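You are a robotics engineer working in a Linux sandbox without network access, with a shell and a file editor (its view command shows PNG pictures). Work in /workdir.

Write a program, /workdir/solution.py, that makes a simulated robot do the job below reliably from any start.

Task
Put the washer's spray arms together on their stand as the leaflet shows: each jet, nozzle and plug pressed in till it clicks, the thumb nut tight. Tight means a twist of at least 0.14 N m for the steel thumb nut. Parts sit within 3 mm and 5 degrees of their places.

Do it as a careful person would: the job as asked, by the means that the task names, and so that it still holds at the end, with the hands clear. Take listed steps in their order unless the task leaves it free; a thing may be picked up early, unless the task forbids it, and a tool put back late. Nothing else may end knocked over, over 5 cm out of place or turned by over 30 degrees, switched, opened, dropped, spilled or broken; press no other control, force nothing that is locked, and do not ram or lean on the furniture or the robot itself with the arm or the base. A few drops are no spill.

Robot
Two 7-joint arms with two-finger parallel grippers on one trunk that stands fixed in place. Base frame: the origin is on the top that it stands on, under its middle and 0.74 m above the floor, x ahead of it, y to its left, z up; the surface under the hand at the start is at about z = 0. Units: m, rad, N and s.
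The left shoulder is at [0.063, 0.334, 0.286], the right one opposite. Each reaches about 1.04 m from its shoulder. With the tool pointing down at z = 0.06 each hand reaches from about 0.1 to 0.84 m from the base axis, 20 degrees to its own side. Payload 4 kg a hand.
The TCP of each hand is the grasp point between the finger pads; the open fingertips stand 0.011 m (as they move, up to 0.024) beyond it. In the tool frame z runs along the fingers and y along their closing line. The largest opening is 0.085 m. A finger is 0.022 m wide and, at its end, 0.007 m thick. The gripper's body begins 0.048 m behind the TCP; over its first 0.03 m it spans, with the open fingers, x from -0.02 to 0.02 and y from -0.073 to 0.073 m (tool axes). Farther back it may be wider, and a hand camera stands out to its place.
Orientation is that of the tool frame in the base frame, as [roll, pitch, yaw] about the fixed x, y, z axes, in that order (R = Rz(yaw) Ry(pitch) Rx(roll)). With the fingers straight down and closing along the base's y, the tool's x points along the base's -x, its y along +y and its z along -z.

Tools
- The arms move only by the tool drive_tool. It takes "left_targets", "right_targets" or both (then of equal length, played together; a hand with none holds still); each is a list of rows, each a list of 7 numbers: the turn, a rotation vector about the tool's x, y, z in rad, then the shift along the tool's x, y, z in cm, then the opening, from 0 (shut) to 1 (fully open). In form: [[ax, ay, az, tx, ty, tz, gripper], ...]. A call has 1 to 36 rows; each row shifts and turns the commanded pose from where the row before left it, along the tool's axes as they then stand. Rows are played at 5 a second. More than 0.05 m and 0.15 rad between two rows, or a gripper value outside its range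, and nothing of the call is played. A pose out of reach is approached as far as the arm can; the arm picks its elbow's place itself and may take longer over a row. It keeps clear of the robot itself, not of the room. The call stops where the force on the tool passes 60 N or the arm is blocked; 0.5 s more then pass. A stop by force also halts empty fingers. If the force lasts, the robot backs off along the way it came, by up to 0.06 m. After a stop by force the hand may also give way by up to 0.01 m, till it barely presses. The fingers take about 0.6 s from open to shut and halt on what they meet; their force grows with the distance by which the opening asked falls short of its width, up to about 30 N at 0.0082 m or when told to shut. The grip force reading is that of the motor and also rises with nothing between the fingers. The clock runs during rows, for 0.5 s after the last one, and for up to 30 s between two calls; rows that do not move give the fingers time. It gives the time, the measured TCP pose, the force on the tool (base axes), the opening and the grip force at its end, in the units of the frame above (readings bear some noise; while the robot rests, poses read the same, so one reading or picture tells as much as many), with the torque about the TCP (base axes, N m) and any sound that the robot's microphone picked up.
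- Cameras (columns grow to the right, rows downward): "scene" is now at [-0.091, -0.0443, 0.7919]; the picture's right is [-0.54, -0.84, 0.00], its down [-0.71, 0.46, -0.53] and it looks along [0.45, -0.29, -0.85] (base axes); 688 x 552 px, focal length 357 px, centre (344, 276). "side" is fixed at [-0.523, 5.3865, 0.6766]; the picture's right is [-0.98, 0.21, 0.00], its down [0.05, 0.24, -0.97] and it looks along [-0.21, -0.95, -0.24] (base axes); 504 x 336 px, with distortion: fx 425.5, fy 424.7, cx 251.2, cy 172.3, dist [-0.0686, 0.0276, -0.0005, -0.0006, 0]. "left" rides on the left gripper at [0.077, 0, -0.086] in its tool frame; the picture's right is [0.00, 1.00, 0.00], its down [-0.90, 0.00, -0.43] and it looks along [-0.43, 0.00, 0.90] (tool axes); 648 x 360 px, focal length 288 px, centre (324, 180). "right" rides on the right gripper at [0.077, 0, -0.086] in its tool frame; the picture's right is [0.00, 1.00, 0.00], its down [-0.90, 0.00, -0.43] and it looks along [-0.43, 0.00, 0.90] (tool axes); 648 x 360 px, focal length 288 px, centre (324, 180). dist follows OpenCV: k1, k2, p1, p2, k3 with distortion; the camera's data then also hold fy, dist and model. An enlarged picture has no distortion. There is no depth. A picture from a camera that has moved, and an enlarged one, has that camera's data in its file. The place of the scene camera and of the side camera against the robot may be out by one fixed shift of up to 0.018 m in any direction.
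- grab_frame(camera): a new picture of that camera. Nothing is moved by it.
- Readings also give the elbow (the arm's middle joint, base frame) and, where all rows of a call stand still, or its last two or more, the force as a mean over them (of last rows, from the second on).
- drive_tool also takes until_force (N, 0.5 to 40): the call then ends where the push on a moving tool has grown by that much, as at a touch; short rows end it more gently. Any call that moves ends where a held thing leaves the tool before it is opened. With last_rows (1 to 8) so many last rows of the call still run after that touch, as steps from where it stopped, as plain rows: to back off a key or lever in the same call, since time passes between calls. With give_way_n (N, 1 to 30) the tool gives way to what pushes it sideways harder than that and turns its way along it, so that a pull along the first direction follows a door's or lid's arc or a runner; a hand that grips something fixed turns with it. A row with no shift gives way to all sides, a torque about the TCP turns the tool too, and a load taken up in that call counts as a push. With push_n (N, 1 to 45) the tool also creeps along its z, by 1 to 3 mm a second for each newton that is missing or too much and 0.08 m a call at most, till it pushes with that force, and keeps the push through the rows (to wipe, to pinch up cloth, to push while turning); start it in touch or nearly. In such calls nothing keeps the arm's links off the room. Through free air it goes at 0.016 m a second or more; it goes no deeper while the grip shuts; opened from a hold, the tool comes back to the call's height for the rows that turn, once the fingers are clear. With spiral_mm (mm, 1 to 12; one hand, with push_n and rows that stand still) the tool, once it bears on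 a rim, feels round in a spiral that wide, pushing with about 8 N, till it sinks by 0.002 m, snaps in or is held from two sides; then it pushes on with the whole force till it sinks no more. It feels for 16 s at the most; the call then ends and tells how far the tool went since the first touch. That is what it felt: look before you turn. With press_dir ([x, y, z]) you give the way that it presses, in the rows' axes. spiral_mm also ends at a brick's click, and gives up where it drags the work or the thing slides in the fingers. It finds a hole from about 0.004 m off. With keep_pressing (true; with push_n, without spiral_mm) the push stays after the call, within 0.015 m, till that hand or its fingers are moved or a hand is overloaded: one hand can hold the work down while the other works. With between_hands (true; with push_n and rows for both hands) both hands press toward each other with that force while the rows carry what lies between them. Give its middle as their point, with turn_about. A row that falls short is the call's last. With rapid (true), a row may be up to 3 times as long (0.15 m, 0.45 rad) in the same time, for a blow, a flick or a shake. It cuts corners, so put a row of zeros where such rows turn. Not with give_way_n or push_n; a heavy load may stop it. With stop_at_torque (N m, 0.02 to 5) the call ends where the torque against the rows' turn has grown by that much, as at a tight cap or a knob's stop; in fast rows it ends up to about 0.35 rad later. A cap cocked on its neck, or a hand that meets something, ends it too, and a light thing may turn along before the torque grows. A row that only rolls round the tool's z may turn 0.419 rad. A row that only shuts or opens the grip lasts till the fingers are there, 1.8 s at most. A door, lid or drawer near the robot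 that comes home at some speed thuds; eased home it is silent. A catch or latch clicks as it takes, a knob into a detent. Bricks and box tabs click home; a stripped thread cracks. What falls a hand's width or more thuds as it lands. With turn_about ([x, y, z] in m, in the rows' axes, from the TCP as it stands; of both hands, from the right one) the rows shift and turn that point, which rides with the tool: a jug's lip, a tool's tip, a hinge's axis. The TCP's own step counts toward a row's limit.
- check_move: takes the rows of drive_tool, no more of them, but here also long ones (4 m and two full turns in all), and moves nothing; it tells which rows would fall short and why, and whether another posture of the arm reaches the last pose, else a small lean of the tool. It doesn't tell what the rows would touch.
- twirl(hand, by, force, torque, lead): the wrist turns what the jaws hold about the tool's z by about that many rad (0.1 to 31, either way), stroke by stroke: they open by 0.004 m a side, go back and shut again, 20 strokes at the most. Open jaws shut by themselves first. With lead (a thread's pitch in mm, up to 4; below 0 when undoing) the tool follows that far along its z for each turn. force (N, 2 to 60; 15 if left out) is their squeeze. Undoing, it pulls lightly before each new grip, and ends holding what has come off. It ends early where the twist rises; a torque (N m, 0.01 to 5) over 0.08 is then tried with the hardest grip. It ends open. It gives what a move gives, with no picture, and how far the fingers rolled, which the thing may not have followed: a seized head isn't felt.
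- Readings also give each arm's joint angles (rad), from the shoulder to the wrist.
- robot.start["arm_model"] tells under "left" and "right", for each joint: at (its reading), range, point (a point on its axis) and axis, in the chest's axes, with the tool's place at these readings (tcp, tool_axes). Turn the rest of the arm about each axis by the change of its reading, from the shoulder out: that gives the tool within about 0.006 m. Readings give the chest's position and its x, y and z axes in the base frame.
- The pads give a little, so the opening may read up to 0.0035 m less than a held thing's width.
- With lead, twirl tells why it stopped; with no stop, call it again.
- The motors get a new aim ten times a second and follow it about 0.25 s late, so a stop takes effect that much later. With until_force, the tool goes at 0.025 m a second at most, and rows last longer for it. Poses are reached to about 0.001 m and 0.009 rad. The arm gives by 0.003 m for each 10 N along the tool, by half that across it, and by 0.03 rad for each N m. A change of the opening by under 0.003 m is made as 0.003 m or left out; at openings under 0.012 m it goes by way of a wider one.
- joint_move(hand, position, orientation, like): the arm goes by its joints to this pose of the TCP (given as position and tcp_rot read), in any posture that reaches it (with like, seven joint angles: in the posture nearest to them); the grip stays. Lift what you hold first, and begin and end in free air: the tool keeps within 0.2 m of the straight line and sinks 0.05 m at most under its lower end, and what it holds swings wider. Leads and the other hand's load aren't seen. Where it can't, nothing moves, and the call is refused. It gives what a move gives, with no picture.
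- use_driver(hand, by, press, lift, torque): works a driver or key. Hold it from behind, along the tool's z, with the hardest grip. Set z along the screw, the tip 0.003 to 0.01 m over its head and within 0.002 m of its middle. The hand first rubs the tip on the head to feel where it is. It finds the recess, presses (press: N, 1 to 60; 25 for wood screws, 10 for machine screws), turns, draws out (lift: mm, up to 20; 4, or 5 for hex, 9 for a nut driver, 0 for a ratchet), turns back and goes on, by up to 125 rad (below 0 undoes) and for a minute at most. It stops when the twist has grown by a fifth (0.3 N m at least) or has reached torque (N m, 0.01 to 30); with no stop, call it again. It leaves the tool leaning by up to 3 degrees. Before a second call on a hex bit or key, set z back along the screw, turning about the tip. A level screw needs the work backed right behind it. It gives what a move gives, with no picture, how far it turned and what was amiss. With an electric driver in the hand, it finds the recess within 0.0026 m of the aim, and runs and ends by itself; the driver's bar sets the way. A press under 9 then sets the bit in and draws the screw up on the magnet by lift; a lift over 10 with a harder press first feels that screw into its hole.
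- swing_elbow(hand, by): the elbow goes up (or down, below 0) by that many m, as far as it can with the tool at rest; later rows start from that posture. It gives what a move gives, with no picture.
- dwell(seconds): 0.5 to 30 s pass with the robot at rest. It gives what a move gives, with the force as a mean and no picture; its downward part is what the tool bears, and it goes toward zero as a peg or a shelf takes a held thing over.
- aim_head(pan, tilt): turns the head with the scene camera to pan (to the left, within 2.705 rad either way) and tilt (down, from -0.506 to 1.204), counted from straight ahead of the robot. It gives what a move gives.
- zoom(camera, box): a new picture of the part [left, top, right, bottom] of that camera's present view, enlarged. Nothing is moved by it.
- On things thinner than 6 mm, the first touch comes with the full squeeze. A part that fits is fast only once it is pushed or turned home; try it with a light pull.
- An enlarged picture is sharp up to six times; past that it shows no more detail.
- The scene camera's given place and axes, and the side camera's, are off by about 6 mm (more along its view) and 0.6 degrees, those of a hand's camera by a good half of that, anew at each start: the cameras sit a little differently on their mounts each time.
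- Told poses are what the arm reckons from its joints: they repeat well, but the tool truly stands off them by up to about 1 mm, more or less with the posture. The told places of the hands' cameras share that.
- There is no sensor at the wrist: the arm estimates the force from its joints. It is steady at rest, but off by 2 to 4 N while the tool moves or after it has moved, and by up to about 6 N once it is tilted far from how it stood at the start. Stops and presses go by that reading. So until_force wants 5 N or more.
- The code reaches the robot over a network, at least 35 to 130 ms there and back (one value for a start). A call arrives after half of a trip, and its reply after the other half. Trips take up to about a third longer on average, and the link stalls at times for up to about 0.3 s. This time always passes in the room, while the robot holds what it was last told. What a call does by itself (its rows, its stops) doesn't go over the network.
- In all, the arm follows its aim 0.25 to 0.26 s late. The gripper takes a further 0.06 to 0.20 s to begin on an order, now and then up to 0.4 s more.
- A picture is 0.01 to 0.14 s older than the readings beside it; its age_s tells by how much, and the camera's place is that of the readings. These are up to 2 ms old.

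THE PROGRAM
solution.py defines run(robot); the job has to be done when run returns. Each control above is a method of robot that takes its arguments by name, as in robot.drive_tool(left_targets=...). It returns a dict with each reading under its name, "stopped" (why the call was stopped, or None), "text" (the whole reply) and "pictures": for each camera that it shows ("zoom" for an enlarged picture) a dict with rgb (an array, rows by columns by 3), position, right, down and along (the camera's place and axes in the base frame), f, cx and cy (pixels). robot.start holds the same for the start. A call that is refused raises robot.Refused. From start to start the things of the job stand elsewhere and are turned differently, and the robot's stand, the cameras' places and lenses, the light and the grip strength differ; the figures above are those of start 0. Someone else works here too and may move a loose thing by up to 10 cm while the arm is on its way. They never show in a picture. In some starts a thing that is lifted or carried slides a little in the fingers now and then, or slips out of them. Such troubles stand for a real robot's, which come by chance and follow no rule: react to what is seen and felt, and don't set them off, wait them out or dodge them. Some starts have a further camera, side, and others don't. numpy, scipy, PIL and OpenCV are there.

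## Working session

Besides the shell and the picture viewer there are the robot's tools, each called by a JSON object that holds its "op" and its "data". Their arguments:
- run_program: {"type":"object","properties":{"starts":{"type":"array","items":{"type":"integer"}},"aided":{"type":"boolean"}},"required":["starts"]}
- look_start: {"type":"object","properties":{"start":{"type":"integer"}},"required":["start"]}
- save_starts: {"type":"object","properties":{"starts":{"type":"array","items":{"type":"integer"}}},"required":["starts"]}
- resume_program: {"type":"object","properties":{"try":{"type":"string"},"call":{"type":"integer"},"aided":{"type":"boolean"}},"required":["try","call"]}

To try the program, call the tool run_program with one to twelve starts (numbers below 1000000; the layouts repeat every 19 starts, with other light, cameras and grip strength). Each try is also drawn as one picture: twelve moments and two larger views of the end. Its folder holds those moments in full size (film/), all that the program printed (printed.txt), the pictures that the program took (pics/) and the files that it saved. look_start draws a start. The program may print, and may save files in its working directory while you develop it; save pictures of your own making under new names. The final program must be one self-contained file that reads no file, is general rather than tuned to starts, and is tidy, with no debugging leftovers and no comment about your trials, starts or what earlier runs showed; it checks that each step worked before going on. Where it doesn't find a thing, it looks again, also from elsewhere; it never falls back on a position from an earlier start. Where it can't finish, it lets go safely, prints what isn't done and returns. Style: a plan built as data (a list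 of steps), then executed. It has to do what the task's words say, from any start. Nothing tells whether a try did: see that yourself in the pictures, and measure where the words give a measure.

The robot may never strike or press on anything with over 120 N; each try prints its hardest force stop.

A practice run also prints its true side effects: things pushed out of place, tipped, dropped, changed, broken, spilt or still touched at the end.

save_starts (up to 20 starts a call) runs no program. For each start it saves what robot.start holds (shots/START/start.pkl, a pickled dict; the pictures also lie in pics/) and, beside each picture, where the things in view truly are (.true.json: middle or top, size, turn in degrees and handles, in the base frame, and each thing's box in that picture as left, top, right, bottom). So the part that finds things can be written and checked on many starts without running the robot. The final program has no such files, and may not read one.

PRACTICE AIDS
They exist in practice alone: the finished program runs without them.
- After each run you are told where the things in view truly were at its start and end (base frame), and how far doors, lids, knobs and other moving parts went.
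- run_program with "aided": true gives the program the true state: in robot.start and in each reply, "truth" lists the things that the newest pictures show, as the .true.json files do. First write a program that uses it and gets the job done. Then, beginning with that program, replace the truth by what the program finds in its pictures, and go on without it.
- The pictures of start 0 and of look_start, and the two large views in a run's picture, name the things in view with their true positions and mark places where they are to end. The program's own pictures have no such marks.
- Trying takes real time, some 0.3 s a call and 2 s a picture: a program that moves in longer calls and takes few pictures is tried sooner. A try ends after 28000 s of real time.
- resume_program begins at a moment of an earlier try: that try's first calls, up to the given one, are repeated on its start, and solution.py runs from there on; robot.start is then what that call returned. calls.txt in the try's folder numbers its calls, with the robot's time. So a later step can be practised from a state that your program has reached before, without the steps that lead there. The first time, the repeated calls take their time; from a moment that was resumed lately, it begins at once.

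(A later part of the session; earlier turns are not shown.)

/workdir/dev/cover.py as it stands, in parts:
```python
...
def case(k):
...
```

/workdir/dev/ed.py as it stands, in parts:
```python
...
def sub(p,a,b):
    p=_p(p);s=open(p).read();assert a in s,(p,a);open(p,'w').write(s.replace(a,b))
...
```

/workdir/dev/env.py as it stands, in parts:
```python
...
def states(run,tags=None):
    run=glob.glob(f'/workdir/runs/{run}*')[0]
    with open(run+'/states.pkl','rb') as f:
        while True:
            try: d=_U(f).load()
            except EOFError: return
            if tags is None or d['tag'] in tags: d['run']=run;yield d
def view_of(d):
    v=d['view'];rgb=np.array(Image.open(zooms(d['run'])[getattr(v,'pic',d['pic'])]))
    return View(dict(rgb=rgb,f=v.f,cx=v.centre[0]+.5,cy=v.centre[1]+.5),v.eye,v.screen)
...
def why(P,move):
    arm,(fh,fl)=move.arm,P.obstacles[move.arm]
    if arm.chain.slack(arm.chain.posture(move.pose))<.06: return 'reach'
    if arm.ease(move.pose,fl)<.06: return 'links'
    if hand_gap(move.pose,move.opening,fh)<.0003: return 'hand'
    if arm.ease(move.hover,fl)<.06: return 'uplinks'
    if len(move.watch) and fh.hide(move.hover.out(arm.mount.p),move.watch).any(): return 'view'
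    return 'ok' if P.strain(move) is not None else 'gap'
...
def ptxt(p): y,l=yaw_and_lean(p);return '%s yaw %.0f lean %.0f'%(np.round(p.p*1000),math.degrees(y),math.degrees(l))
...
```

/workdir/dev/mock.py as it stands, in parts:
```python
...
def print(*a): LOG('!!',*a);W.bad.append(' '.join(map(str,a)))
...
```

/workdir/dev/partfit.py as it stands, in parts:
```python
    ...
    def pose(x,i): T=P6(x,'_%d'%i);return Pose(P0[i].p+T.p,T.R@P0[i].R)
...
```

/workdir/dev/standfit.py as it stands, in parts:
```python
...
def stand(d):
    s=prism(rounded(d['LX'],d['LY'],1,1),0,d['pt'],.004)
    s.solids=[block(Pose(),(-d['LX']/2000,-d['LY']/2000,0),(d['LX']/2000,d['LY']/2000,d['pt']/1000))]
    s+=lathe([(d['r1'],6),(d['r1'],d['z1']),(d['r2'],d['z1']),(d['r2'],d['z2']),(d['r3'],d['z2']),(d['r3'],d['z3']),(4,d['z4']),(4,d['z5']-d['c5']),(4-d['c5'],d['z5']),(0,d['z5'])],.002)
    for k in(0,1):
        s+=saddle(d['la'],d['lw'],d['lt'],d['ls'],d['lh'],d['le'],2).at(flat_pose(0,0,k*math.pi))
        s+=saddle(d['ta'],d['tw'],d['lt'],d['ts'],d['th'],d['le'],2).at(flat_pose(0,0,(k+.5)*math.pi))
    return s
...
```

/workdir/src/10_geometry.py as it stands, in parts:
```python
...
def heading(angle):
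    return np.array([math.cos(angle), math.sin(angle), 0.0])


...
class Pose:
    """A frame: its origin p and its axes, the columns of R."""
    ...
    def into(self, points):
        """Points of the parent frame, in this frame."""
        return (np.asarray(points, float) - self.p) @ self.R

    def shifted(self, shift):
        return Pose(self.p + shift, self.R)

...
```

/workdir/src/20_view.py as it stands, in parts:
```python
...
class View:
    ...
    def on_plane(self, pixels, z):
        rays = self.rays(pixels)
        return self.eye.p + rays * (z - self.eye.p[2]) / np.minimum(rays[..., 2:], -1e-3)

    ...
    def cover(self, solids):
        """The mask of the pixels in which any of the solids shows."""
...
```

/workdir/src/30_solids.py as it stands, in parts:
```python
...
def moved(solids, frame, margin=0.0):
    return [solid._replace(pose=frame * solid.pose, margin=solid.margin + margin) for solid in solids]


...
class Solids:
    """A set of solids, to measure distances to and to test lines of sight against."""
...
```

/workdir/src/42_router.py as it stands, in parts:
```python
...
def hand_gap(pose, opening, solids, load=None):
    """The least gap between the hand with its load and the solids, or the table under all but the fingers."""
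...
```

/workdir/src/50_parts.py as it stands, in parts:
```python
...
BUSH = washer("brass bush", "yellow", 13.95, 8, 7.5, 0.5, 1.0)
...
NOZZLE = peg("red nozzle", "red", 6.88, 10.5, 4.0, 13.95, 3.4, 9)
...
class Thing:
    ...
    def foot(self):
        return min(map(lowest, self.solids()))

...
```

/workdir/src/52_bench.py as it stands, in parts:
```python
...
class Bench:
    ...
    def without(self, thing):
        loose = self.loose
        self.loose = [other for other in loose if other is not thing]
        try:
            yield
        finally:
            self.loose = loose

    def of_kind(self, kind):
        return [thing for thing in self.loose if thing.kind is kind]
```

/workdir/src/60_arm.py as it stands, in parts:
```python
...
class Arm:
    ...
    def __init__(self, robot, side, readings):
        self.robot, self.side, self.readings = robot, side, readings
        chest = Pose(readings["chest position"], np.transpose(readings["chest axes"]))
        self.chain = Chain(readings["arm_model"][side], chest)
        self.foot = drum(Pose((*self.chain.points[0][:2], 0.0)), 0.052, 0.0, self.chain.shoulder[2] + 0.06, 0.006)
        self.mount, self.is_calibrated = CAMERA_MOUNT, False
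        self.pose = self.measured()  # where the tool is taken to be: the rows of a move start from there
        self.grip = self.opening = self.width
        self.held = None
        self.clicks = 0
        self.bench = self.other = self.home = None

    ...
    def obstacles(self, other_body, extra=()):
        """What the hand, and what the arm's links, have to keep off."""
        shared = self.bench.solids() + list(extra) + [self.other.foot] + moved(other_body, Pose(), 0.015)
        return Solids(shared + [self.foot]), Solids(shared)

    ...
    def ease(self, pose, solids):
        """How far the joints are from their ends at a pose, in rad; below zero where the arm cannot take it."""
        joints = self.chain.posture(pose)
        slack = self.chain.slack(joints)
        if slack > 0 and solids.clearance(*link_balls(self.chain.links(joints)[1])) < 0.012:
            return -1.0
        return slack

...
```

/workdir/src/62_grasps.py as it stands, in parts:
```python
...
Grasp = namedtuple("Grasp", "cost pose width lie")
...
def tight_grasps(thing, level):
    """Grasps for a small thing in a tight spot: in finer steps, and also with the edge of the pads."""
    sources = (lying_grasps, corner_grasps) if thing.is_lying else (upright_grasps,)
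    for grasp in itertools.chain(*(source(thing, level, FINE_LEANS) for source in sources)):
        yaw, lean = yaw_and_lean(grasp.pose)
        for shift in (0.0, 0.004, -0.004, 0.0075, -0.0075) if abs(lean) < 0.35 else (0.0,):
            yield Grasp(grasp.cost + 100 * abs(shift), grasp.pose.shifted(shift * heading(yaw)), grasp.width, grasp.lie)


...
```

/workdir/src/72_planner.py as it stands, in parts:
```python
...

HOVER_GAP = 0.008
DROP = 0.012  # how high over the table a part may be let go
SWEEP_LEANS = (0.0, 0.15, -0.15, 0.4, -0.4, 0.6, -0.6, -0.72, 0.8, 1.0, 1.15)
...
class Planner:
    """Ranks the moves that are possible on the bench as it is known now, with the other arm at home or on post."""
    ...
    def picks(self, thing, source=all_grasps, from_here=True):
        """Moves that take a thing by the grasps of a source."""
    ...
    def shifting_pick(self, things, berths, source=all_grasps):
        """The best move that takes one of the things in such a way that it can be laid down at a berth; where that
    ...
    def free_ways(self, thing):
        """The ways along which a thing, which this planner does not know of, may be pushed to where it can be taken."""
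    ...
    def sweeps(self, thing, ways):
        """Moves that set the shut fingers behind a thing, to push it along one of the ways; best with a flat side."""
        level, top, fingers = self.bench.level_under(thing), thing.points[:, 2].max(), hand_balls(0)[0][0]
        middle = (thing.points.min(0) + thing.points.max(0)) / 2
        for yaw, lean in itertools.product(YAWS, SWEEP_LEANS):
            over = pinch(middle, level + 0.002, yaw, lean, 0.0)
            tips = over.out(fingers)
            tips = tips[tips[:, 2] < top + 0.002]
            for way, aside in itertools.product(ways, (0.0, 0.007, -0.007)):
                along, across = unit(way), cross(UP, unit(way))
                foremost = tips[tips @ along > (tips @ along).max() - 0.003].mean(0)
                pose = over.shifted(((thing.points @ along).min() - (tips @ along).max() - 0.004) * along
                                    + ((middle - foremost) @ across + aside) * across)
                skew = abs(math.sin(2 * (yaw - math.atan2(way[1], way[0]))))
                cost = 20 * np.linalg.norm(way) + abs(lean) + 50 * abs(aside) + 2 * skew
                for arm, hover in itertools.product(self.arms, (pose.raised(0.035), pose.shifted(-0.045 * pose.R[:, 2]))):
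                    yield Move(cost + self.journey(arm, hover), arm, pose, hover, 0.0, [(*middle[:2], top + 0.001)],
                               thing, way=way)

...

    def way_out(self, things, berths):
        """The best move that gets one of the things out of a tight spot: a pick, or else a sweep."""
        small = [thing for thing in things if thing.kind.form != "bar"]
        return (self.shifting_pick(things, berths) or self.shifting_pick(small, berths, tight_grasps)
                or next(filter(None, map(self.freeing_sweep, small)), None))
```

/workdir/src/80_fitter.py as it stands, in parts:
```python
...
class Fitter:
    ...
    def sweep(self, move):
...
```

```bash
cd /workdir && cat > /tmp/c.py <<'E'
exec(open('dev/env.py').read())
def load(run,n,K):
    D=[d for d in states(run,('step','survey')) if n-300<d['n']<=n]
    f=[d for d in D if d['tag']=='step'][-1]['fitter'];b=D[-1]['bench']
    for a in f.arms: a.bench=b;a.pose=a.home;a.held=None;a.post=None
    return f,b,b.of_kind(K)[0]
if __name__=='__main__':
  for run,n,K in (('050_start38',1391,BUSH),('050_start42',995,NOZZLE)):
    f,b,t=load(run,n,K);P=Planner(b,f.arms,[])
    print(Counter((m.arm.side,why(P,m)) for m in P.picks(t,tight_grasps)))
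    best=sorted(((hand_gap(m.pose,m.opening,P.obstacles[m.arm][0]),i,m) for i,m in enumerate(P.picks(t,tight_grasps)) if m.arm.ease(m.pose,P.obstacles[m.arm][1])>.06),key=lambda x:-x[0])[:8]
    for g,i,m in best: print('%.1f'%(g*1000),m.arm.side,ptxt(m.pose),why(P,m))
    with b.without(t): print([np.round(w*1000) for w in Planner(b,f.arms,[]).free_ways(t)])
E
python3 /tmp/c.py; sed -n 1,40p src/42_router.py
```

```text
Counter({('left', 'reach'): 3692, ('right', 'hand'): 2504, ('right', 'reach'): 1212, ('right', 'links'): 172, ('left', 'hand'): 164, ('left', 'links'): 32})
-0.0 right [ 427. -477.   33.] yaw 60 lean 9 hand
-0.0 right [ 427. -477.   33.] yaw -120 lean -9 hand
-0.0 right [ 430. -479.   34.] yaw -15 lean -21 hand
-0.0 right [ 430. -479.   34.] yaw -15 lean -21 hand
-0.0 right [ 429. -475.   33.] yaw -120 lean -13 hand
-0.0 right [ 429. -475.   33.] yaw 60 lean 13 hand
-0.1 right [ 424. -483.   32.] yaw 60 lean -4 hand
-0.1 right [ 424. -483.   32.] yaw -120 lean 4 hand
[array([ 0., 90.,  0.]), array([-117.,  -67.,    0.]), array([ -0., -45.,   0.]), array([ 23., -39.,   0.]), array([ 39., -23.,   0.])]
Counter({('right', 'reach'): 3820, ('left', 'links'): 2456, ('left', 'reach'): 980, ('left', 'hand'): 452, ('right', 'hand'): 48, ('right', 'links'): 20})
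-0.8 left [ 116. -274.   28.] yaw -116 lean 17 hand
-0.8 left [ 116. -274.   28.] yaw 64 lean -17 hand
-1.0 left [ 116. -274.   28.] yaw -116 lean 17 hand
-1.0 left [ 116. -274.   28.] yaw 64 lean -17 hand
-1.3 left [ 114. -282.   28.] yaw 41 lean -17 hand
-1.3 left [ 114. -282.   28.] yaw -139 lean 17 hand
-1.8 left [ 118. -281.   27.] yaw 25 lean -17 hand
-1.8 left [ 118. -281.   27.] yaw -155 lean 17 hand
[array([45.,  0.,  0.]), array([39., 22.,  0.]), array([23., 39.,  0.]), array([ 0., 45.,  0.]), array([-22.,  39.,   0.]), array([ 39., -23.,   0.])]
# ---------------------------------------------------------------- finding a way for an arm

WAY_GAP, WAY_HEIGHT = 0.012, 0.05


def hand_gap(pose, opening, solids, load=None):
    """The least gap between the hand with its load and the solids, or the table under all but the fingers."""
    clusters = hand_balls(round(opening * 1000)) + ([] if load is None else [(load.points, 0.0)])
    gap = min(pose.out(points)[:, 2].min() - radius for points, radius in clusters[1:])
    for points, radius in clusters:
        if gap < 0:
            break
        gap = min(gap, solids.clearance(pose.out(points), radius))
    return gap


class Router:
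    """Finds ways, as stops between which all joints turn evenly, on which arm, hand and load keep in the clear."""

    def __init__(self, chain, opening, load, for_hand, for_links):
        self.chain, self.opening, self.load, self.for_hand, self.for_links = chain, opening, load, for_hand, for_links
        self.lowest = np.vstack([hand_balls(round(opening * 1000))[0][0]] + ([load.points] if load else []))

    def gap(self, pose):
        return hand_gap(pose, self.opening, self.for_hand, self.load)

    def room(self, joints):
        """The tool's pose in a posture; and the gaps round the hand, under it and round the links."""
        tool, links = self.chain.links(joints)
        return tool, np.array([self.gap(tool), tool.out(self.lowest)[:, 2].min(),
                               self.for_links.clearance(*link_balls(links))])

    def is_straight(self, joints, start, goal):
        """Whether the tool may simply go straight to a goal close by."""
        posture = self.chain.posture(goal)
        if posture is None or np.abs(posture - joints).max() > 0.6 or not start.is_near(goal, 0.06, 0.6):
            return False
        least = min(0.004, self.gap(start) - 0.0005, self.gap(goal) - 0.0005)
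        return all(self.gap(pose) >= least for pose in straight(start, goal, 0.006, 0.04))
```

```bash
cd /workdir && cat > /tmp/d.py <<'E'
exec(open('/tmp/c.py').read().split("if __name__")[0])
for d in states('050_start42',('survey',)):
    if d['n']==995:
        v=view_of(d);f,b,t=load('050_start42',995,NOZZLE);c=f.arms[1].foot.pose.p
        for px in ((210,0),(249,60),(297,95),(362,116),(435,118),(509,93)):
            print(np.round((v.on_plane(np.array(px,float),0.)-c)[:2]*1000), np.linalg.norm((v.on_plane(np.array(px,float),0.)-c)[:2]))
        print(c,v.eye.p)
E
python3 /tmp/d.py; sed -n 40,112p src/42_router.py; cat src/74_gauges.py; cat dev/short.py dev/refused.py | head -40; grep -h 'check ' runs/0{41,43,49,50}*/log.txt | cut -c1-220 | sed 's/^#[0-9]* [0-9]*s//' | sort | uniq -c | sort -rn | head
```

```text
[45. -6.] 0.04539930624440548
[45. 11.] 0.046467013178993356
[40. 24.] 0.046754027058358606
[31. 35.] 0.04649220099821296
[17. 44.] 0.04665803996458071
[-1. 47.] 0.04707403577401546
[ 0.06  -0.33   0.173] [ 0.157 -0.267  0.173]

    def is_free(self, first, last):
        """Whether there is room between two postures: near them as much as they have, and more farther on."""
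        tools = [self.chain.forward(first + share * (last - first))[0] for share in np.linspace(0, 1, 5)]
        length = sum(np.dot(a.apart(b), (1.0, 0.2)) for a, b in zip(tools, tools[1:]))
        ends = [self.room(first), self.room(last)]
        shares = (1 - np.cos(math.pi * ticks(length + 0.05, 0.014))) / 2
        for share in itertools.chain(*(shares[k::4] for k in (2, 0, 1, 3))):
            tool, gaps = self.room(first + share * (last - first))
            needs = [room - 0.001 + np.linalg.norm(tool.p - end.p) * np.array([0.06, 0.3, 0.0]) for end, room in ends]
            if np.any(gaps < np.min(needs + [(WAY_GAP, WAY_HEIGHT, WAY_GAP)], axis=0)):
                return False
        return True

    def stops(self, poses):
        """Those of the poses at which the arm may stop on its way, each with its posture."""
        postures = [(pose, self.chain.posture(pose)) for pose in poses]
        return [(pose, joints) for pose, joints in postures
                if self.chain.slack(joints) > 0.12 and self.room(joints)[1].min() > 0.003]

    def step_back(self, joints, pose):
        """A pose close by that is less cramped than a tight spot; None if the spot is not tight or there is none."""
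        def comfort(posture):
            return np.minimum(self.room(posture)[1], (0.02, WAY_HEIGHT, 0.02)) @ (1.0, 0.2, 1.0)

        steps = [pose.shifted(0.03 * unit(way)) for way in itertools.product((-1, 0, 1), (-1, 0, 1), (0.2, 1))]
        stops = sorted(self.stops(steps), key=lambda stop: -comfort(stop[1]))
        least = comfort(joints) + 0.001
        return next((step for step, posture in stops
                     if comfort(posture) > least and self.is_straight(joints, pose, step)), None)

    def stops_over(self, pose):
        inward = unit(self.chain.shoulder - pose.p) * LEVEL
        return self.stops([pose.raised(height) for height in (0.035, 0.08, 0.14, 0.22)]
                          + [pose.shifted(-0.08 * pose.R[:, 2]), pose.shifted(0.1 * UP + 0.08 * inward)])

    def stops_between(self, first, last):
        """Stops with the fingers down, high over the bench."""
        poses = []
        for share, roll_share, (radius, height) in itertools.product(
                (0.0, 0.5, 1.0), (0.0, 1.0), ((0.45, 0.22), (0.3, 0.3), (0.45, 0.38))):
            bearing = self.chain.sense * (first[0] + share * (last[0] - first[0]))
            roll = self.chain.sense * (first[6] + roll_share * (last[6] - first[6]))
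            poses.append(Pose(self.chain.shoulder + radius * heading(bearing), tool_axes(bearing + roll)).at_height(height))
        return self.stops(poses)

    def ways(self, joints, start, goal):
        """Ways from a posture, in which the tool is at `start`, to a goal; the quickest first."""
        first, last = (start, joints), (goal, self.chain.posture(goal))
        if last[1] is None or self.gap(goal) < 0:
            return
        choices = [[[]] + [[stop] for stop in stops] for stops in (
            self.stops_over(start), self.stops_between(joints, last[1]), self.stops_over(goal))]
        ways = [list(zip([first, *up, *across, *down], [*up, *across, *down, last]))
                for up, across, down in itertools.product(*choices)]
        verdicts = {}
        for way in sorted(ways, key=lambda legs: sum(0.3 + np.abs(b[1] - a[1]).max() for a, b in legs)):
            for a, b in sorted(way, key=lambda leg: verdicts.get((leg[0][0], leg[1][0]), 0.5)):
                if (a[0], b[0]) not in verdicts:
                    verdicts[a[0], b[0]] = self.is_free(a[1], b[1])
                if not verdicts[a[0], b[0]]:
                    break
            else:
                yield [stop for a, b in way for stop in self.pieces(a[1], b[1]) + [b]]

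    def pieces(self, first, last):
        """Stops that part a long swing, so that the tool never strays far from a straight line."""
        for count in itertools.count(1):
            postures = np.linspace(first, last, 2 * count + 1)
            tools = [self.chain.forward(joints)[0] for joints in postures]
            strays = np.array([b.p - (a.p + c.p) / 2 for a, b, c in zip(tools[::2], tools[1::2], tools[2::2])])
            if np.linalg.norm(strays, axis=1).max() < 0.15 and strays[:, 2].min() > -0.035:
                return list(zip(tools, postures))[2:-1:2]
# ---------------------------------------------------------------- measuring at the stand

TOPPLED = 0.72


def measure_hold(arm, view, screen=()):
    """How the held part truly lies between the fingers: about as it was taken, or else swivelled far from that."""
    held, shape = arm.held, arm.held.kind.shape
    screen = finger_solids(arm.width) + palm_solids(arm.width) + moved(screen, arm.pose.inverse())
    own = view.seen_from(arm.pose, Solids(screen))
    skew, size_doubt = (0.05, 0.04) if held.kind.form == "peg" else (0.01, 0.01)
    twists = freedom((0.0012, 0.0004, 0.0012), (skew, 0.1, skew))
    sight_axes = axis_pose(held.middle, (held.middle - own.eye.p) * (1.0, 0.0, 1.0)).R
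    reach = (0.006, 0.0, 0.0 if held.kind.form == "peg" else 0.006)

    def search(pitches, rolls, prior):
        poses = [swivelled(held, arm.width, pitch, roll).pose for pitch in pitches for roll in rolls]
        starts = [held.pose] + scan(shape, poses, [own], reach, 0.0008, axes=sight_axes, count=3)
        return best_fit(shape, starts, [own], twists, None, (12, 8, 5, 3, 2), prior, size_doubt)

    near = search(np.linspace(-0.09, 0.09, 7) if held.kind.form == "bar" else np.linspace(-0.4, 0.4, 9), [0.0], held.pose)
    if near.support > 0.55:
        return near
    rolls = np.linspace(-0.2, 0.2, 5) if held.kind.form == "peg" else [0.0]
    far = search(np.linspace(-0.8, 0.8, 41 if held.kind.form == "bar" else 17), rolls, None)
    return far if far.support > max(near.support + 0.12, 0.5) else near


def measure_seat(bench, view, seat):
    """Where a view shows a seat: by the arm that has the hole, or by the stand and what sits on its spindle."""
    if seat.kind.form == "peg":
        last = max(number for number, thing in enumerate(bench.fitted) if thing.kind.form == "bar")
        marks = bench.fitted[last:]
        twists = freedom((0.001, 0.001, 0.0007), (0.003, 0.003, 0.01))
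    else:
        marks = [thing for thing in bench.fitted if thing.kind.form == "washer"][-1:]
        twists = freedom((0.0015, 0.0015, 0.0007), (0.002, 0.002, 0.005))
    frame = Pose(seat.pose.p)
    shapes = [thing.kind.shape.at(frame.inverse() * thing.pose) for thing in marks]
    others = solids_of(thing for thing in bench.fitted + bench.loose if thing not in marks)
    if seat.kind.form == "peg":
        others += moved(STAND.solids, bench.stand)
    else:
        shapes.append(STAND.at(frame.inverse() * bench.stand))
    shape, screen = sum(shapes[1:], shapes[0]), Solids(others)
    starts = [frame] + scan(shape, [frame], [view], (0.004, 0.004, 0.0), 0.0008, screen, count=2)
    result = best_fit(shape, starts, [view], twists, screen, prior=frame)
    return result._replace(pose=result.pose * frame.inverse() * seat.pose)


def measure_hole(bench, view, peg, shown):
    """Where a view shows the rim of a hole that is about at a pose, with a held peg near it."""
    rim = bore(0, 0, 0, HOLE_RADII[peg.kind is NOZZLE], 0.0004)
    small = solids_of(thing for thing in [peg] + bench.fitted + bench.loose if thing.kind.form != "bar")
    screen = Solids(moved(STAND.solids, bench.stand) + [solid._replace(half=solid.half + 0.0008) for solid in small])
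    starts = [shown] + scan(rim, [shown], [view], (0.004, 0.004, 0.0), 0.0004, screen, count=5)
    return best_fit(rim, starts, [view], freedom((0.002, 0.002, 0.0)), screen, (4, 3, 2), shown, 0.02)


def measure_seated(bench, view, seat, most):
    """A part on its spindle or in its hole, no more than `most` over its seat; the seat; and the height between."""
    covered = copy.copy(view)
    covered.screen = Solids(view.screen.members + seat.solids() + moved(seat.solids(), Pose(most * UP / 2)))
    shown = measure_seat(bench, covered, seat).pose
    screen = Solids(moved(STAND.solids, bench.stand) + solids_of(bench.fitted + bench.loose))
    starts = scan(seat.kind.shape, [shown.raised(most / 2)], [view], (0, 0, most / 2 + 0.001), 0.0006, screen, count=3)
    result = best_fit(seat.kind.shape, starts, [view], freedom((0.0004, 0.0004, 0.002), (0.03, 0.03, 0.01)), screen)
    return result, shown, float(shown.into(result.pose.out(seat.kind.ends))[:, 2].max())


def measure_toppled(view, seat):
    """A peg that has keeled over in the mouth of its hole."""
    lift = seat.kind.radius * math.sin(TOPPLED)
    leaning = Pose((0.001 + lift * math.tan(TOPPLED), 0.0, lift), about_y(TOPPLED))
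    starts = scan(seat.kind.shape, [seat.pose * flat_pose(0, 0, yaw) * leaning for yaw in YAWS], [view],
                  (0.003, 0.003, 0.0), 0.0008, count=4)
    return best_fit(seat.kind.shape, starts, [view], freedom((0.001, 0.001, 0.0005), (0.1, 0.1, 0.1)))
PLAN[:] = [s for s in PLAN if not (s.action is Job.fit and (s.arguments[0].kind in (BLUE_JET, ORANGE_JET, PLUG, BUSH, NUT) or abs(s.arguments[0].x) == 58)) and s.action is not Job.make_room]
exec(open('dev/env.py').read())
import ast
run=sys.argv[1]
f=next(states(run,['step']))['fitter']; arms={a.side:a for a in f.arms}
for l in open(glob.glob(f'runs/{run}*')[0]+'/log.txt'):
    if 'REFUSED' not in l: continue
    k=eval(l[l.index('{'):l.index('}')+1]); q0=np.array(eval(l[l.index('}')+1:])[0]); q1=np.array(k['like']); a=arms[k['hand']]
    Q=np.linspace(q0,q1,21); T=[a.chain.forward(q)[0] for q in Q]; P=np.array([t.p for t in T])
    d=unit(P[-1]-P[0]); stray=np.linalg.norm(np.cross(P-P[0],d),axis=1).max()
    fh,fl=a.obstacles((),a.other.home)
    gaps=[hand_gap(t,.017,fh) for t in T]; lk=[fl.clearance(*link_balls(a.chain.links(q)[1])) for q in Q]
    print(l[:5],P[0]*1000,P[-1]*1000,'stray %.0f sink %.0f gap %.0f@%d link %.0f'%(stray*1000,1000*(min(P[0,2],P[-1,2])-P[:,2].min()),1000*min(gaps),np.argmin(gaps),1000*min(lk)),q0.round(2),q1.round(2))
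```

```bash
cd /workdir && awk -F'[# ]' '$2>66' runs/049_start1015/log.txt | grep -v 'survey pic.*boards 2 $' | grep -v travel | cut -c1-170 | head -40; echo; awk -F'[# ]' '$2>1035 && $2<1075' runs/049_start1041/log.txt | grep -v 'survey pic.*boards 2 $' | cut -c1-170 | head -30; cat src/32_shapes.py; sed -n 1,45p src/34_fit.py
```

```text
#68 162s  feel short 0.8 F [-0.9  0.3 -1.8] w 48.0
#70 164s  gripped wash arm -0.20 cost 1.82 w 36.0
#73 170s >> drive_tool {} ['heard: thud']
#74 171s DROP wash arm at [-98.7  12.3 127.8]
#74 171s !! fit the wash arm: the left arm was stopped: the held thing left the tool
#75 172s !! the wash arm has slipped from the fingers
#75 172s  search wash arm 1 [0.3 0.  0.1]
#78 175s  searched FOUND ['m0.58 [-231.8   -3.4   18. ] el80']
#78 175s  berths 38 5.1s
#78 175s  search wash arm 2 None
#123 363s  searched MISSED ['m0.59 [-232.9   -3.7   15.7] el80']
#123 363s !! fit the wash arm: there is no way to take the wash arm
#123 363s  berths 36 6.0s
#123 363s  search wash arm 2 None
#165 557s   survey pic 68 1.5s loose 17 boards 3 
#170 575s   survey pic 70 0.9s loose 17 boards 3 
#170 575s   survey pic 70 3.0s loose 17 boards 3 
#177 594s   survey pic 72 0.3s loose 17 boards 3 
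#177 594s   survey pic 72 0.2s loose 17 boards 3 
#182 610s   survey pic 74 0.5s loose 17 boards 3 
#182 610s   survey pic 74 1.0s loose 17 boards 3 
#182 610s  searched MISSED ['m0.60 [-231.5   -3.2   18.1] el79']
#182 610s !! fit the wash arm: there is no way to take the wash arm
#182 610s  berths 34 4.6s
#182 610s  search wash arm 2 None
#185 630s   survey pic 76 4.1s loose 17 boards 3 
#185 630s   survey pic 76 3.4s loose 17 boards 3 
#188 640s   survey pic 78 1.9s loose 17 boards 3 
#188 640s   survey pic 78 3.6s loose 17 boards 3 
#191 652s   survey pic 80 2.0s loose 17 boards 3 
#191 652s   survey pic 80 2.1s loose 17 boards 3 
#194 662s   survey pic 82 1.1s loose 17 boards 3 
#245 822s  searched MISSED ['m0.66 [-232.2   -3.6   18.2] el82']
#245 822s !! fit the wash arm: there is no way to take the wash arm
#245 822s  berths 36 7.5s
#245 822s  search wash arm 2 None
#288 1021s  searched MISSED ['m0.61 [-232.7   -1.8   17.3] el80']
#288 1021s !! fit the wash arm: there is no way to take the wash arm
#288 1021s  berths 38 4.3s
#288 1021s  search wash arm 2 None

#1036 2460s  feel short 0.2 F [4.3 1.  1.2] w 30.0
#1038 2462s >> drive_tool {} ['stopped in row 2 (left hand): the held thing left the tool; the commanded pose is now the measured one']
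#1038 2462s !! fit the black end plug: the left arm was stopped: stopped in row 2 (left hand): the held thing left the tool; the commanded pose is now the measured one
#1039 2463s !! the black end plug has slipped from the fingers
#1039 2463s  search black end plug 1 [0.5 0.1 0. ]
#1040 2470s  travel left True [448.5 251.5 256.6] yaw -45 lean 15 0.1s
#1042 2470s  searched FOUND ['m0.70 [ 84.3 209.6   6.9] el-90']
#1042 2470s  berths 264 6.1s
#1044 2500s  travel left True [464.3 152.4  63.6] yaw -45 lean -30 0.1s
#1046 2500s   survey pic 308 1.8s loose 10 boards 2 ['m0.62 [0.5 0.1 0.6] true [-0.7  0.4 -0.5] tilt 180 yaw -149.0']
#1050 2513s  feel short 0.7 F [ 1.2 -0.2 -0.2] w 30.0
#1052 2515s  gripped black end plug -0.52 cost 0.52 w 17.6
#1054 2522s >> drive_tool {} ['heard: thud']
#1055 2523s DROP black end plug at [ 62.3 212.7 155.9]
#1055 2523s !! fit the black end plug: the left arm was stopped: the held thing left the tool
#1056 2524s >> drive_tool {} ['heard: thud']
#1056 2524s !! the black end plug has slipped from the fingers
#1056 2524s  search black end plug 1 [0.4 0.2 0.2]
#1057 2528s  travel left True [348.5 151.5 256.6] yaw -45 lean 15 0.1s
#1060 2543s  travel left True [348.5 148.5 256.6] yaw 45 lean 15 0.1s
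#1063 2560s  travel left True [548.5 251.5 256.6] yaw -45 lean 15 0.1s
#1065 2560s  searched MISSED []
#1065 2560s  search black end plug 1 None
#1066 2571s  travel left True [371.7 401.6 215.4] yaw -56 lean 35 0.1s
#1070 2584s  travel left True [ 486.6 -215.9  215.4] yaw -101 lean 35 0.1s
#1073 2592s  travel left True [ 303.3 -399.3  215.4] yaw -101 lean 35 0.1s
# ---------------------------------------------------------------- shapes, as the edges that a camera sees


class Shape:
    """Creases (point, tangent and the normals of the two faces that meet there), cones round upright axes
    (x, y, r0, z0, r1, z1) and solids that stand in for the body where it hides things."""

    def __init__(self, creases=(), cones=(), solids=(), spacing=0.001):
        self.creases = np.array(creases, float).reshape(-1, 4, 3)
        self.cones, self.solids, self.spacing = list(cones), list(solids), spacing

    def __add__(self, other):
        return Shape(np.vstack([self.creases, other.creases]), self.cones + other.cones,
                     self.solids + other.solids, min(self.spacing, other.spacing))

    def at(self, frame):
        creases = self.creases @ frame.R.T
        creases[:, 0] += frame.p
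        cones = [(*frame.out((x, y, 0.0))[:2], r0, z0 + frame.p[2], r1, z1 + frame.p[2])
                 for x, y, r0, z0, r1, z1 in self.cones]
        return Shape(creases, cones, moved(self.solids, frame), self.spacing)

    def edges(self, eye):
        """Points, tangents and weights of the edges that show from `eye`."""
        points, tangents, first, second = self.creases.transpose(1, 0, 2)
        sight = unit(eye - points)
        facing = np.sort([np.sum(sight * first, 1), np.sum(sight * second, 1)], axis=0)
        weights = np.where(facing[0] < 0, 1.0, 0.7 * np.minimum(1 - np.sum(first * second, 1), 1.0))
        found = [np.column_stack([points, tangents, weights])[facing[1] > 0.02]]
        for x, y, r0, z0, r1, z1 in self.cones:
            level, length = math.hypot(eye[0] - x, eye[1] - y), math.hypot(r1 - r0, z1 - z0)
            cosine = (r0 + (r1 - r0) * (eye[2] - z0) / (z1 - z0)) / max(level, 1e-9)
            if abs(cosine) < 0.95:
                steps = ticks(length, self.spacing)[:, None]
                for side in (1, -1):
                    outward = heading(math.atan2(eye[1] - y, eye[0] - x) + side * math.acos(cosine))
                    a, b = (x, y, z0) + r0 * outward, (x, y, z1) + r1 * outward
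                    found.append(np.hstack([a + steps * (b - a), np.tile([*unit(b - a), 1.0], (len(steps), 1))]))
        found = np.vstack(found)
        if self.solids:
            lifted = found[:, :3] + 0.0005 * unit(eye - found[:, :3])
            found = found[~Solids(self.solids).hide(eye, lifted, -0.0003)]
        return found[:, :3], found[:, 3:6], found[:, 6]


def ticks(length, spacing):
    """The middles of equal pieces of a length, as shares of it."""
    count = max(1, round(length / spacing))
    return (np.arange(count) + 0.5) / count


def lathe(profile, spacing=0.001, solid=True):
    """A turned shape; the profile's (r, z) in mm run outward along the bottom, up, and inward along the top."""
    profile = np.array(profile, float) / 1000
    runs = unit(np.diff(profile, axis=0))
    creases, cones, solids = [], [], []
    for (r, z), before, after in zip(profile[1:-1], runs[:-1], runs[1:]):
        if before[0] * after[1] - before[1] * after[0] > 0.2:
            for angle in 2 * math.pi * ticks(2 * math.pi * r, min(spacing, r / 2.5)):
                outward = heading(angle)
                creases.append([r * outward + z * UP, heading(angle + math.pi / 2),
                                before[1] * outward - before[0] * UP, after[1] * outward - after[0] * UP])
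    for (r0, z0), (r1, z1) in zip(profile, profile[1:]):
        if z1 > z0:
            cones.append((0.0, 0.0, r0, z0, r1, z1))
            solids.append(drum(Pose(), min(r0, r1), z0, z1))
    return Shape(creases, cones, solids if solid else (), spacing)


def bore(x, y, z, radius, spacing=0.001):
    """The rim of a hole in a level face; sizes in mm."""
    rim = lathe([(radius + 1, z), (radius, z), (radius, z - 1)], spacing)
    return rim.at(Pose((x / 1000, y / 1000, 0.0)))


def line(a, b, spacing=0.001, first=UP, second=-UP):
    """A straight crease between two points in mm; without normals it shows from every side."""
    a, b = np.array(a, float) / 1000, np.array(b, float) / 1000
    steps = ticks(np.linalg.norm(b - a), spacing)
    return Shape([[a + step * (b - a), unit(b - a), first, second] for step in steps], spacing=spacing)


def prism(corners, bottom, top, spacing=0.003, chamfer=0.0):
    """The edges of an upright prism over corners in mm that run anticlockwise."""
    corners = np.array([(x, y, 0.0) for x, y in corners])
    runs = np.roll(corners, -1, axis=0) - corners
    outwards = unit(np.cross(runs, UP))
    shape = Shape(spacing=spacing)
    for corner, run, outward, before in zip(corners, runs, outwards, np.roll(outwards, 1, axis=0)):
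        faces = [(0.0, bottom, -UP, outward), (0.0, top, outward, UP)]
        if chamfer:
            low, high = unit(outward - UP), unit(outward + UP)
            faces = [(0.0, bottom + chamfer, low, outward), (0.0, top - chamfer, outward, high), (chamfer, top, high, UP)]
        for inset, z, first, second in faces:
            start = corner - inset * outward + z * UP
            shape += line(start, start + run, spacing, first, second)
        if np.cross(before, outward)[2] > 0.6:
            shape += line(corner + bottom * UP, corner + top * UP, spacing, before, outward)
    return shape


def rounded(length, width, radius, pieces=5):
    """The corners of a rectangle with rounded corners, anticlockwise."""
    return [(sx * (length / 2 - radius) + radius * math.cos(a), sy * (width / 2 - radius) + radius * math.sin(a))
            for quarter, (sx, sy) in enumerate(((1, 1), (-1, 1), (-1, -1), (1, -1)))
            for a in (quarter + np.linspace(0, 1, pieces + 1)) * math.pi / 2]
# ---------------------------------------------------------------- fitting shapes to pictures

Fit = namedtuple("Fit", "pose support seen state")


def freedom(shift, rotation=(0.0, 0.0, 0.0), axes=np.eye(3)):
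    """How far a pose may be off along and about three axes, as the columns of a matrix of twists."""
    twists = np.zeros((6, 6))
    twists[:3, :3], twists[3:, 3:] = axes * shift, axes * rotation
    return twists


def twisted(pose, twist):
    return Pose(pose.p + twist[:3], turn(twist[3:]) @ pose.R)


def visible_edges(shape, pose, view, screen):
    """The edge points in a view: their places, pixels, normals in the picture and weights; and the share in view."""
    points, tangents, weights = shape.edges(pose.into(view.eye.p))
    points = pose.out(points)
    pixels = view.pixels(points)
    runs = view.pixels(points + 0.0005 * tangents @ pose.R.T) - pixels
    keep = view.holds(pixels, 3.0) & (view.eye.into(points)[:, 2] > 0.02)
    for solids in (view.screen, screen):
        if solids is not None and keep.any():
            keep[keep] = ~solids.hide(view.eye.p, points[keep] + 0.001 * unit(view.eye.p - points[keep]))
    lengths = np.linalg.norm(runs, axis=1) * np.maximum(view.eye.into(points)[:, 2], 0.02) / view.f / 0.0005
    weights = weights * np.minimum(lengths, 1.0)
    normals = unit(runs[keep])[:, ::-1] * (1.0, -1.0)
    return points[keep], pixels[keep], normals, weights[keep], weights[keep].sum() / (weights.sum() + 1e-9)


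def edge_candidates(view, pixels, normals, reach):
    """Offsets along each normal at which the colour changes sharply, and how much each counts (0 to 1)."""
    offsets = np.arange(-reach - 2.0, reach + 3.0)
    middles = pixels[:, None] + offsets[:, None] * normals[:, None]
    along = normals[:, None, ::-1] * (1.0, -1.0)
    profiles = sum(view.sample(view.smooth, middles + k * along) for k in (-1.5, 0.0, 1.5)) / 3
    slopes = np.linalg.norm(profiles[:, 2:] - profiles[:, :-2], axis=2) / 2
    before, here, after = slopes[:, :-2], slopes[:, 1:-1], slopes[:, 2:]
    is_peak = (here >= before) & (here > after)
    places = offsets[2:-2] + 0.5 * (before - after) / np.minimum(before - 2 * here + after, -1e-6) * is_peak
    strengths = here ** 4 / (here ** 4 + view.faint ** 4) * is_peak
    return places, strengths * np.sqrt(here / (ndimage.maximum_filter1d(here, 9, axis=1) + 1e-6))
```

View /workdir/runs/049_start1015/film.png

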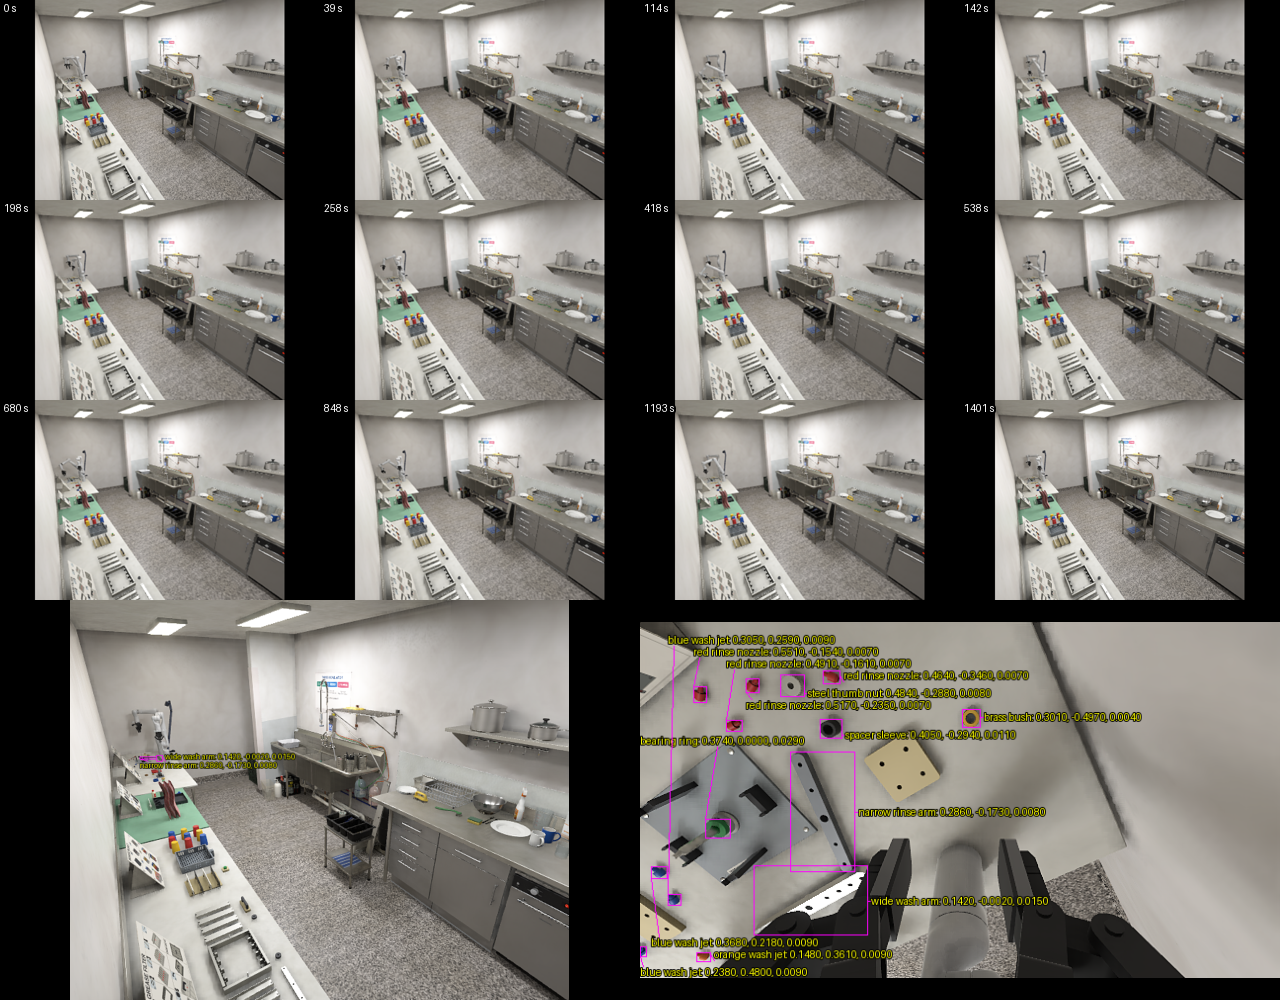

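```bash
cd /workdir && cp -r src backup/src_052pre && cat dev/ed.py && cat > /tmp/e.py <<'E'
exec(open('dev/ed.py').read())
sub('60_arm.py','0.052, 0.0, self.chain.shoulder[2] + 0.06, 0.006)','0.047, 0.0, self.chain.shoulder[2] + 0.06, 0.005)')
sub('62_grasps.py','''        for shift in (0.0, 0.004, -0.004, 0.0075, -0.0075) if abs(lean) < 0.35 else (0.0,):
            yield Grasp(grasp.cost + 100 * abs(shift), grasp.pose.shifted(shift * heading(yaw)), grasp.width, grasp.lie)
''','''        for shift in (0.0, 0.004, -0.004, 0.0075, -0.0075):
            if abs(lean) < 0.35 or shift == 0 or thing.is_lying and shift * lean < 0:
                yield grasp._replace(cost=grasp.cost + 100 * abs(shift), pose=grasp.pose.shifted(shift * heading(yaw)))
''')
sub('72_planner.py','''    def way_out(self, things, berths):
        """The best move that gets one of the things out of a tight spot: a pick, or else a sweep."""
        small = [thing for thing in things if thing.kind.form != "bar"]
        return (self.shifting_pick(things, berths) or self.shifting_pick(small, berths, tight_grasps)
                or next(filter(None, map(self.freeing_sweep, small)), None))
''','''    def brushing(self):
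        """A planner that lets the hand brush what stands round a thing."""
        planner = copy.copy(self)
        planner.obstacles = {arm: (Solids(moved(for_hand.members, Pose(), -BRUSH)), for_links)
                             for arm, (for_hand, for_links) in self.obstacles.items()}
        return planner

    def way_out(self, things, berths):
        """The best move that gets one of the things out of a tight spot: a pick, a sweep, or a very tight pick."""
        small = [thing for thing in things if thing.kind.form != "bar"]
        return (self.shifting_pick(things, berths) or self.shifting_pick(small, berths, tight_grasps)
                or next(filter(None, map(self.freeing_sweep, small)), None)
                or self.brushing().shifting_pick(small, berths, tight_grasps))
''')
sub('72_planner.py','HOVER_GAP = 0.008\n','HOVER_GAP, BRUSH = 0.008, 0.002\n')
sub('72_planner.py','''        """Moves that set the shut fingers behind a thing, to push it along one of the ways; best with a flat side."""''',
'''        """Moves that set the shut fingers behind a thing, to push it along one of the ways; best with a flat side,
        and along or across a thing that can roll."""''')
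sub('72_planner.py','''                cost = 20 * np.linalg.norm(way) + abs(lean) + 50 * abs(aside) + 2 * skew
''','''                veer = abs(2 * (thing.axis @ along) * (thing.axis @ across))
                cost = 20 * np.linalg.norm(way) + abs(lean) + 50 * abs(aside) + 2 * skew + 4 * veer
''')
E
python3 /tmp/e.py; cat > /tmp/k.py <<'E'
import sys;ks=list(map(int,sys.argv[1:]));sys.argv=['x','0','stand','0'];__name__='x'
exec(open('/workdir/dev/cover.py').read())
for k in ks:
    L,f,seat,t=case(k);P=f.planner();t1=time.time()
    m=P.best(P.picks(t,tight_grasps));r='tight'
    if not m: m=P.brushing().best(P.picks(t,tight_grasps));r='brush'
    print(k,r if m else 'NONE',m and ptxt(m.pose),m and round(m.cost,2),m and round(m.grasp.width*1000),t.kind.name,np.round(f.bench.stand.into(t.middle)*1000),'%.0fs'%(time.time()-t1),flush=True)
    if not m: print(Counter(why(P.brushing(),m) for m in itertools.islice(P.picks(t,tight_grasps),0,None,7)))
E
(python3 /tmp/k.py 1006 1015 1016 1028 2001 & python3 /tmp/k.py 2006 2010 2019 2020; wait)
```

```text
import os
def _p(p): return p if os.path.exists(p) else '/workdir/src/%s.py'%p
def sub(p,a,b):
    p=_p(p);s=open(p).read();assert a in s,(p,a);open(p,'w').write(s.replace(a,b))
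def between(p,a,b,new):
    p=_p(p);s=open(p).read();i=s.index(a);j=s.index(b,i) if b else len(s);open(p,'w').write(s[:i]+new+s[j:])Traceback (most recent call last):
  File "/tmp/e.py", line 2, in <module>
    sub('60_arm.py','0.052, 0.0, self.chain.shoulder[2] + 0.06, 0.006)','0.047, 0.0, self.chain.shoulder[2] + 0.06, 0.005)')
    ~~~^^^^^^^^^^^^^^^^^^^^^^^^^^^^^^^^^^^^^^^^^^^^^^^^^^^^^^^^^^^^^^^^^^^^^^^^^^^^^^^^^^^^^^^^^^^^^^^^^^^^^^^^^^^^^^^^^^^^^
  File "<string>", line 4, in sub
FileNotFoundError: [Errno 2] No such file or directory: '/workdir/src/60_arm.py.py'
Traceback (most recent call last):
  File "/tmp/k.py", line 6, in <module>
    if not m: m=P.brushing().best(P.picks(t,tight_grasps));r='brush'
                ^^^^^^^^^^
AttributeError: 'Planner' object has no attribute 'brushing'
Traceback (most recent call last):
  File "/tmp/k.py", line 6, in <module>
    if not m: m=P.brushing().best(P.picks(t,tight_grasps));r='brush'
                ^^^^^^^^^^
AttributeError: 'Planner' object has no attribute 'brushing'
```

```bash
cd /workdir && sed -i -E "s/sub\('([0-9]+_[a-z]+)\.py'/sub('\1'/" /tmp/e.py && python3 /tmp/e.py && (python3 /tmp/k.py 1006 1015 1016 1028 2001 & python3 /tmp/k.py 2006 2010 2019 2020; wait)
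```

```text
1006 tight [412.  75.  34.] yaw 20 lean -26 3.72 25 orange jet [ 26. -77.  14.] 21s
2006 NONE None None None red nozzle [ 15. -75.  13.] 34s
1015 brush [358. -49.  34.] yaw -7 lean -21 2.99 23 orange jet [28. 54. 14.] 43s
Counter({'hand': 1152, 'reach': 856, 'links': 91})
2010 brush [ 411. -422.   34.] yaw 7 lean -21 2.91 25 blue jet [ 22. -68.  14.] 23s
1016 NONE None None None blue jet [-15. -56.  14.] 32s
2019 brush [ 344. -214.   34.] yaw -173 lean -21 3.61 17 blue jet [-15. -61.  14.] 25s
2020 tight [ 330. -291.   26.] yaw 118 lean -43 4.05 24 black end plug [-43. 145.   9.] 11s
Counter({'hand': 1122, 'reach': 791, 'links': 186})
1028 tight [335.  68.  34.] yaw -32 lean 26 4.15 23 red nozzle [-30.  67.  13.] 24s
2001 tight [ 341. -518.   28.] yaw 19 lean 64 5.03 17 orange jet [-18. -62.  14.] 10s
```

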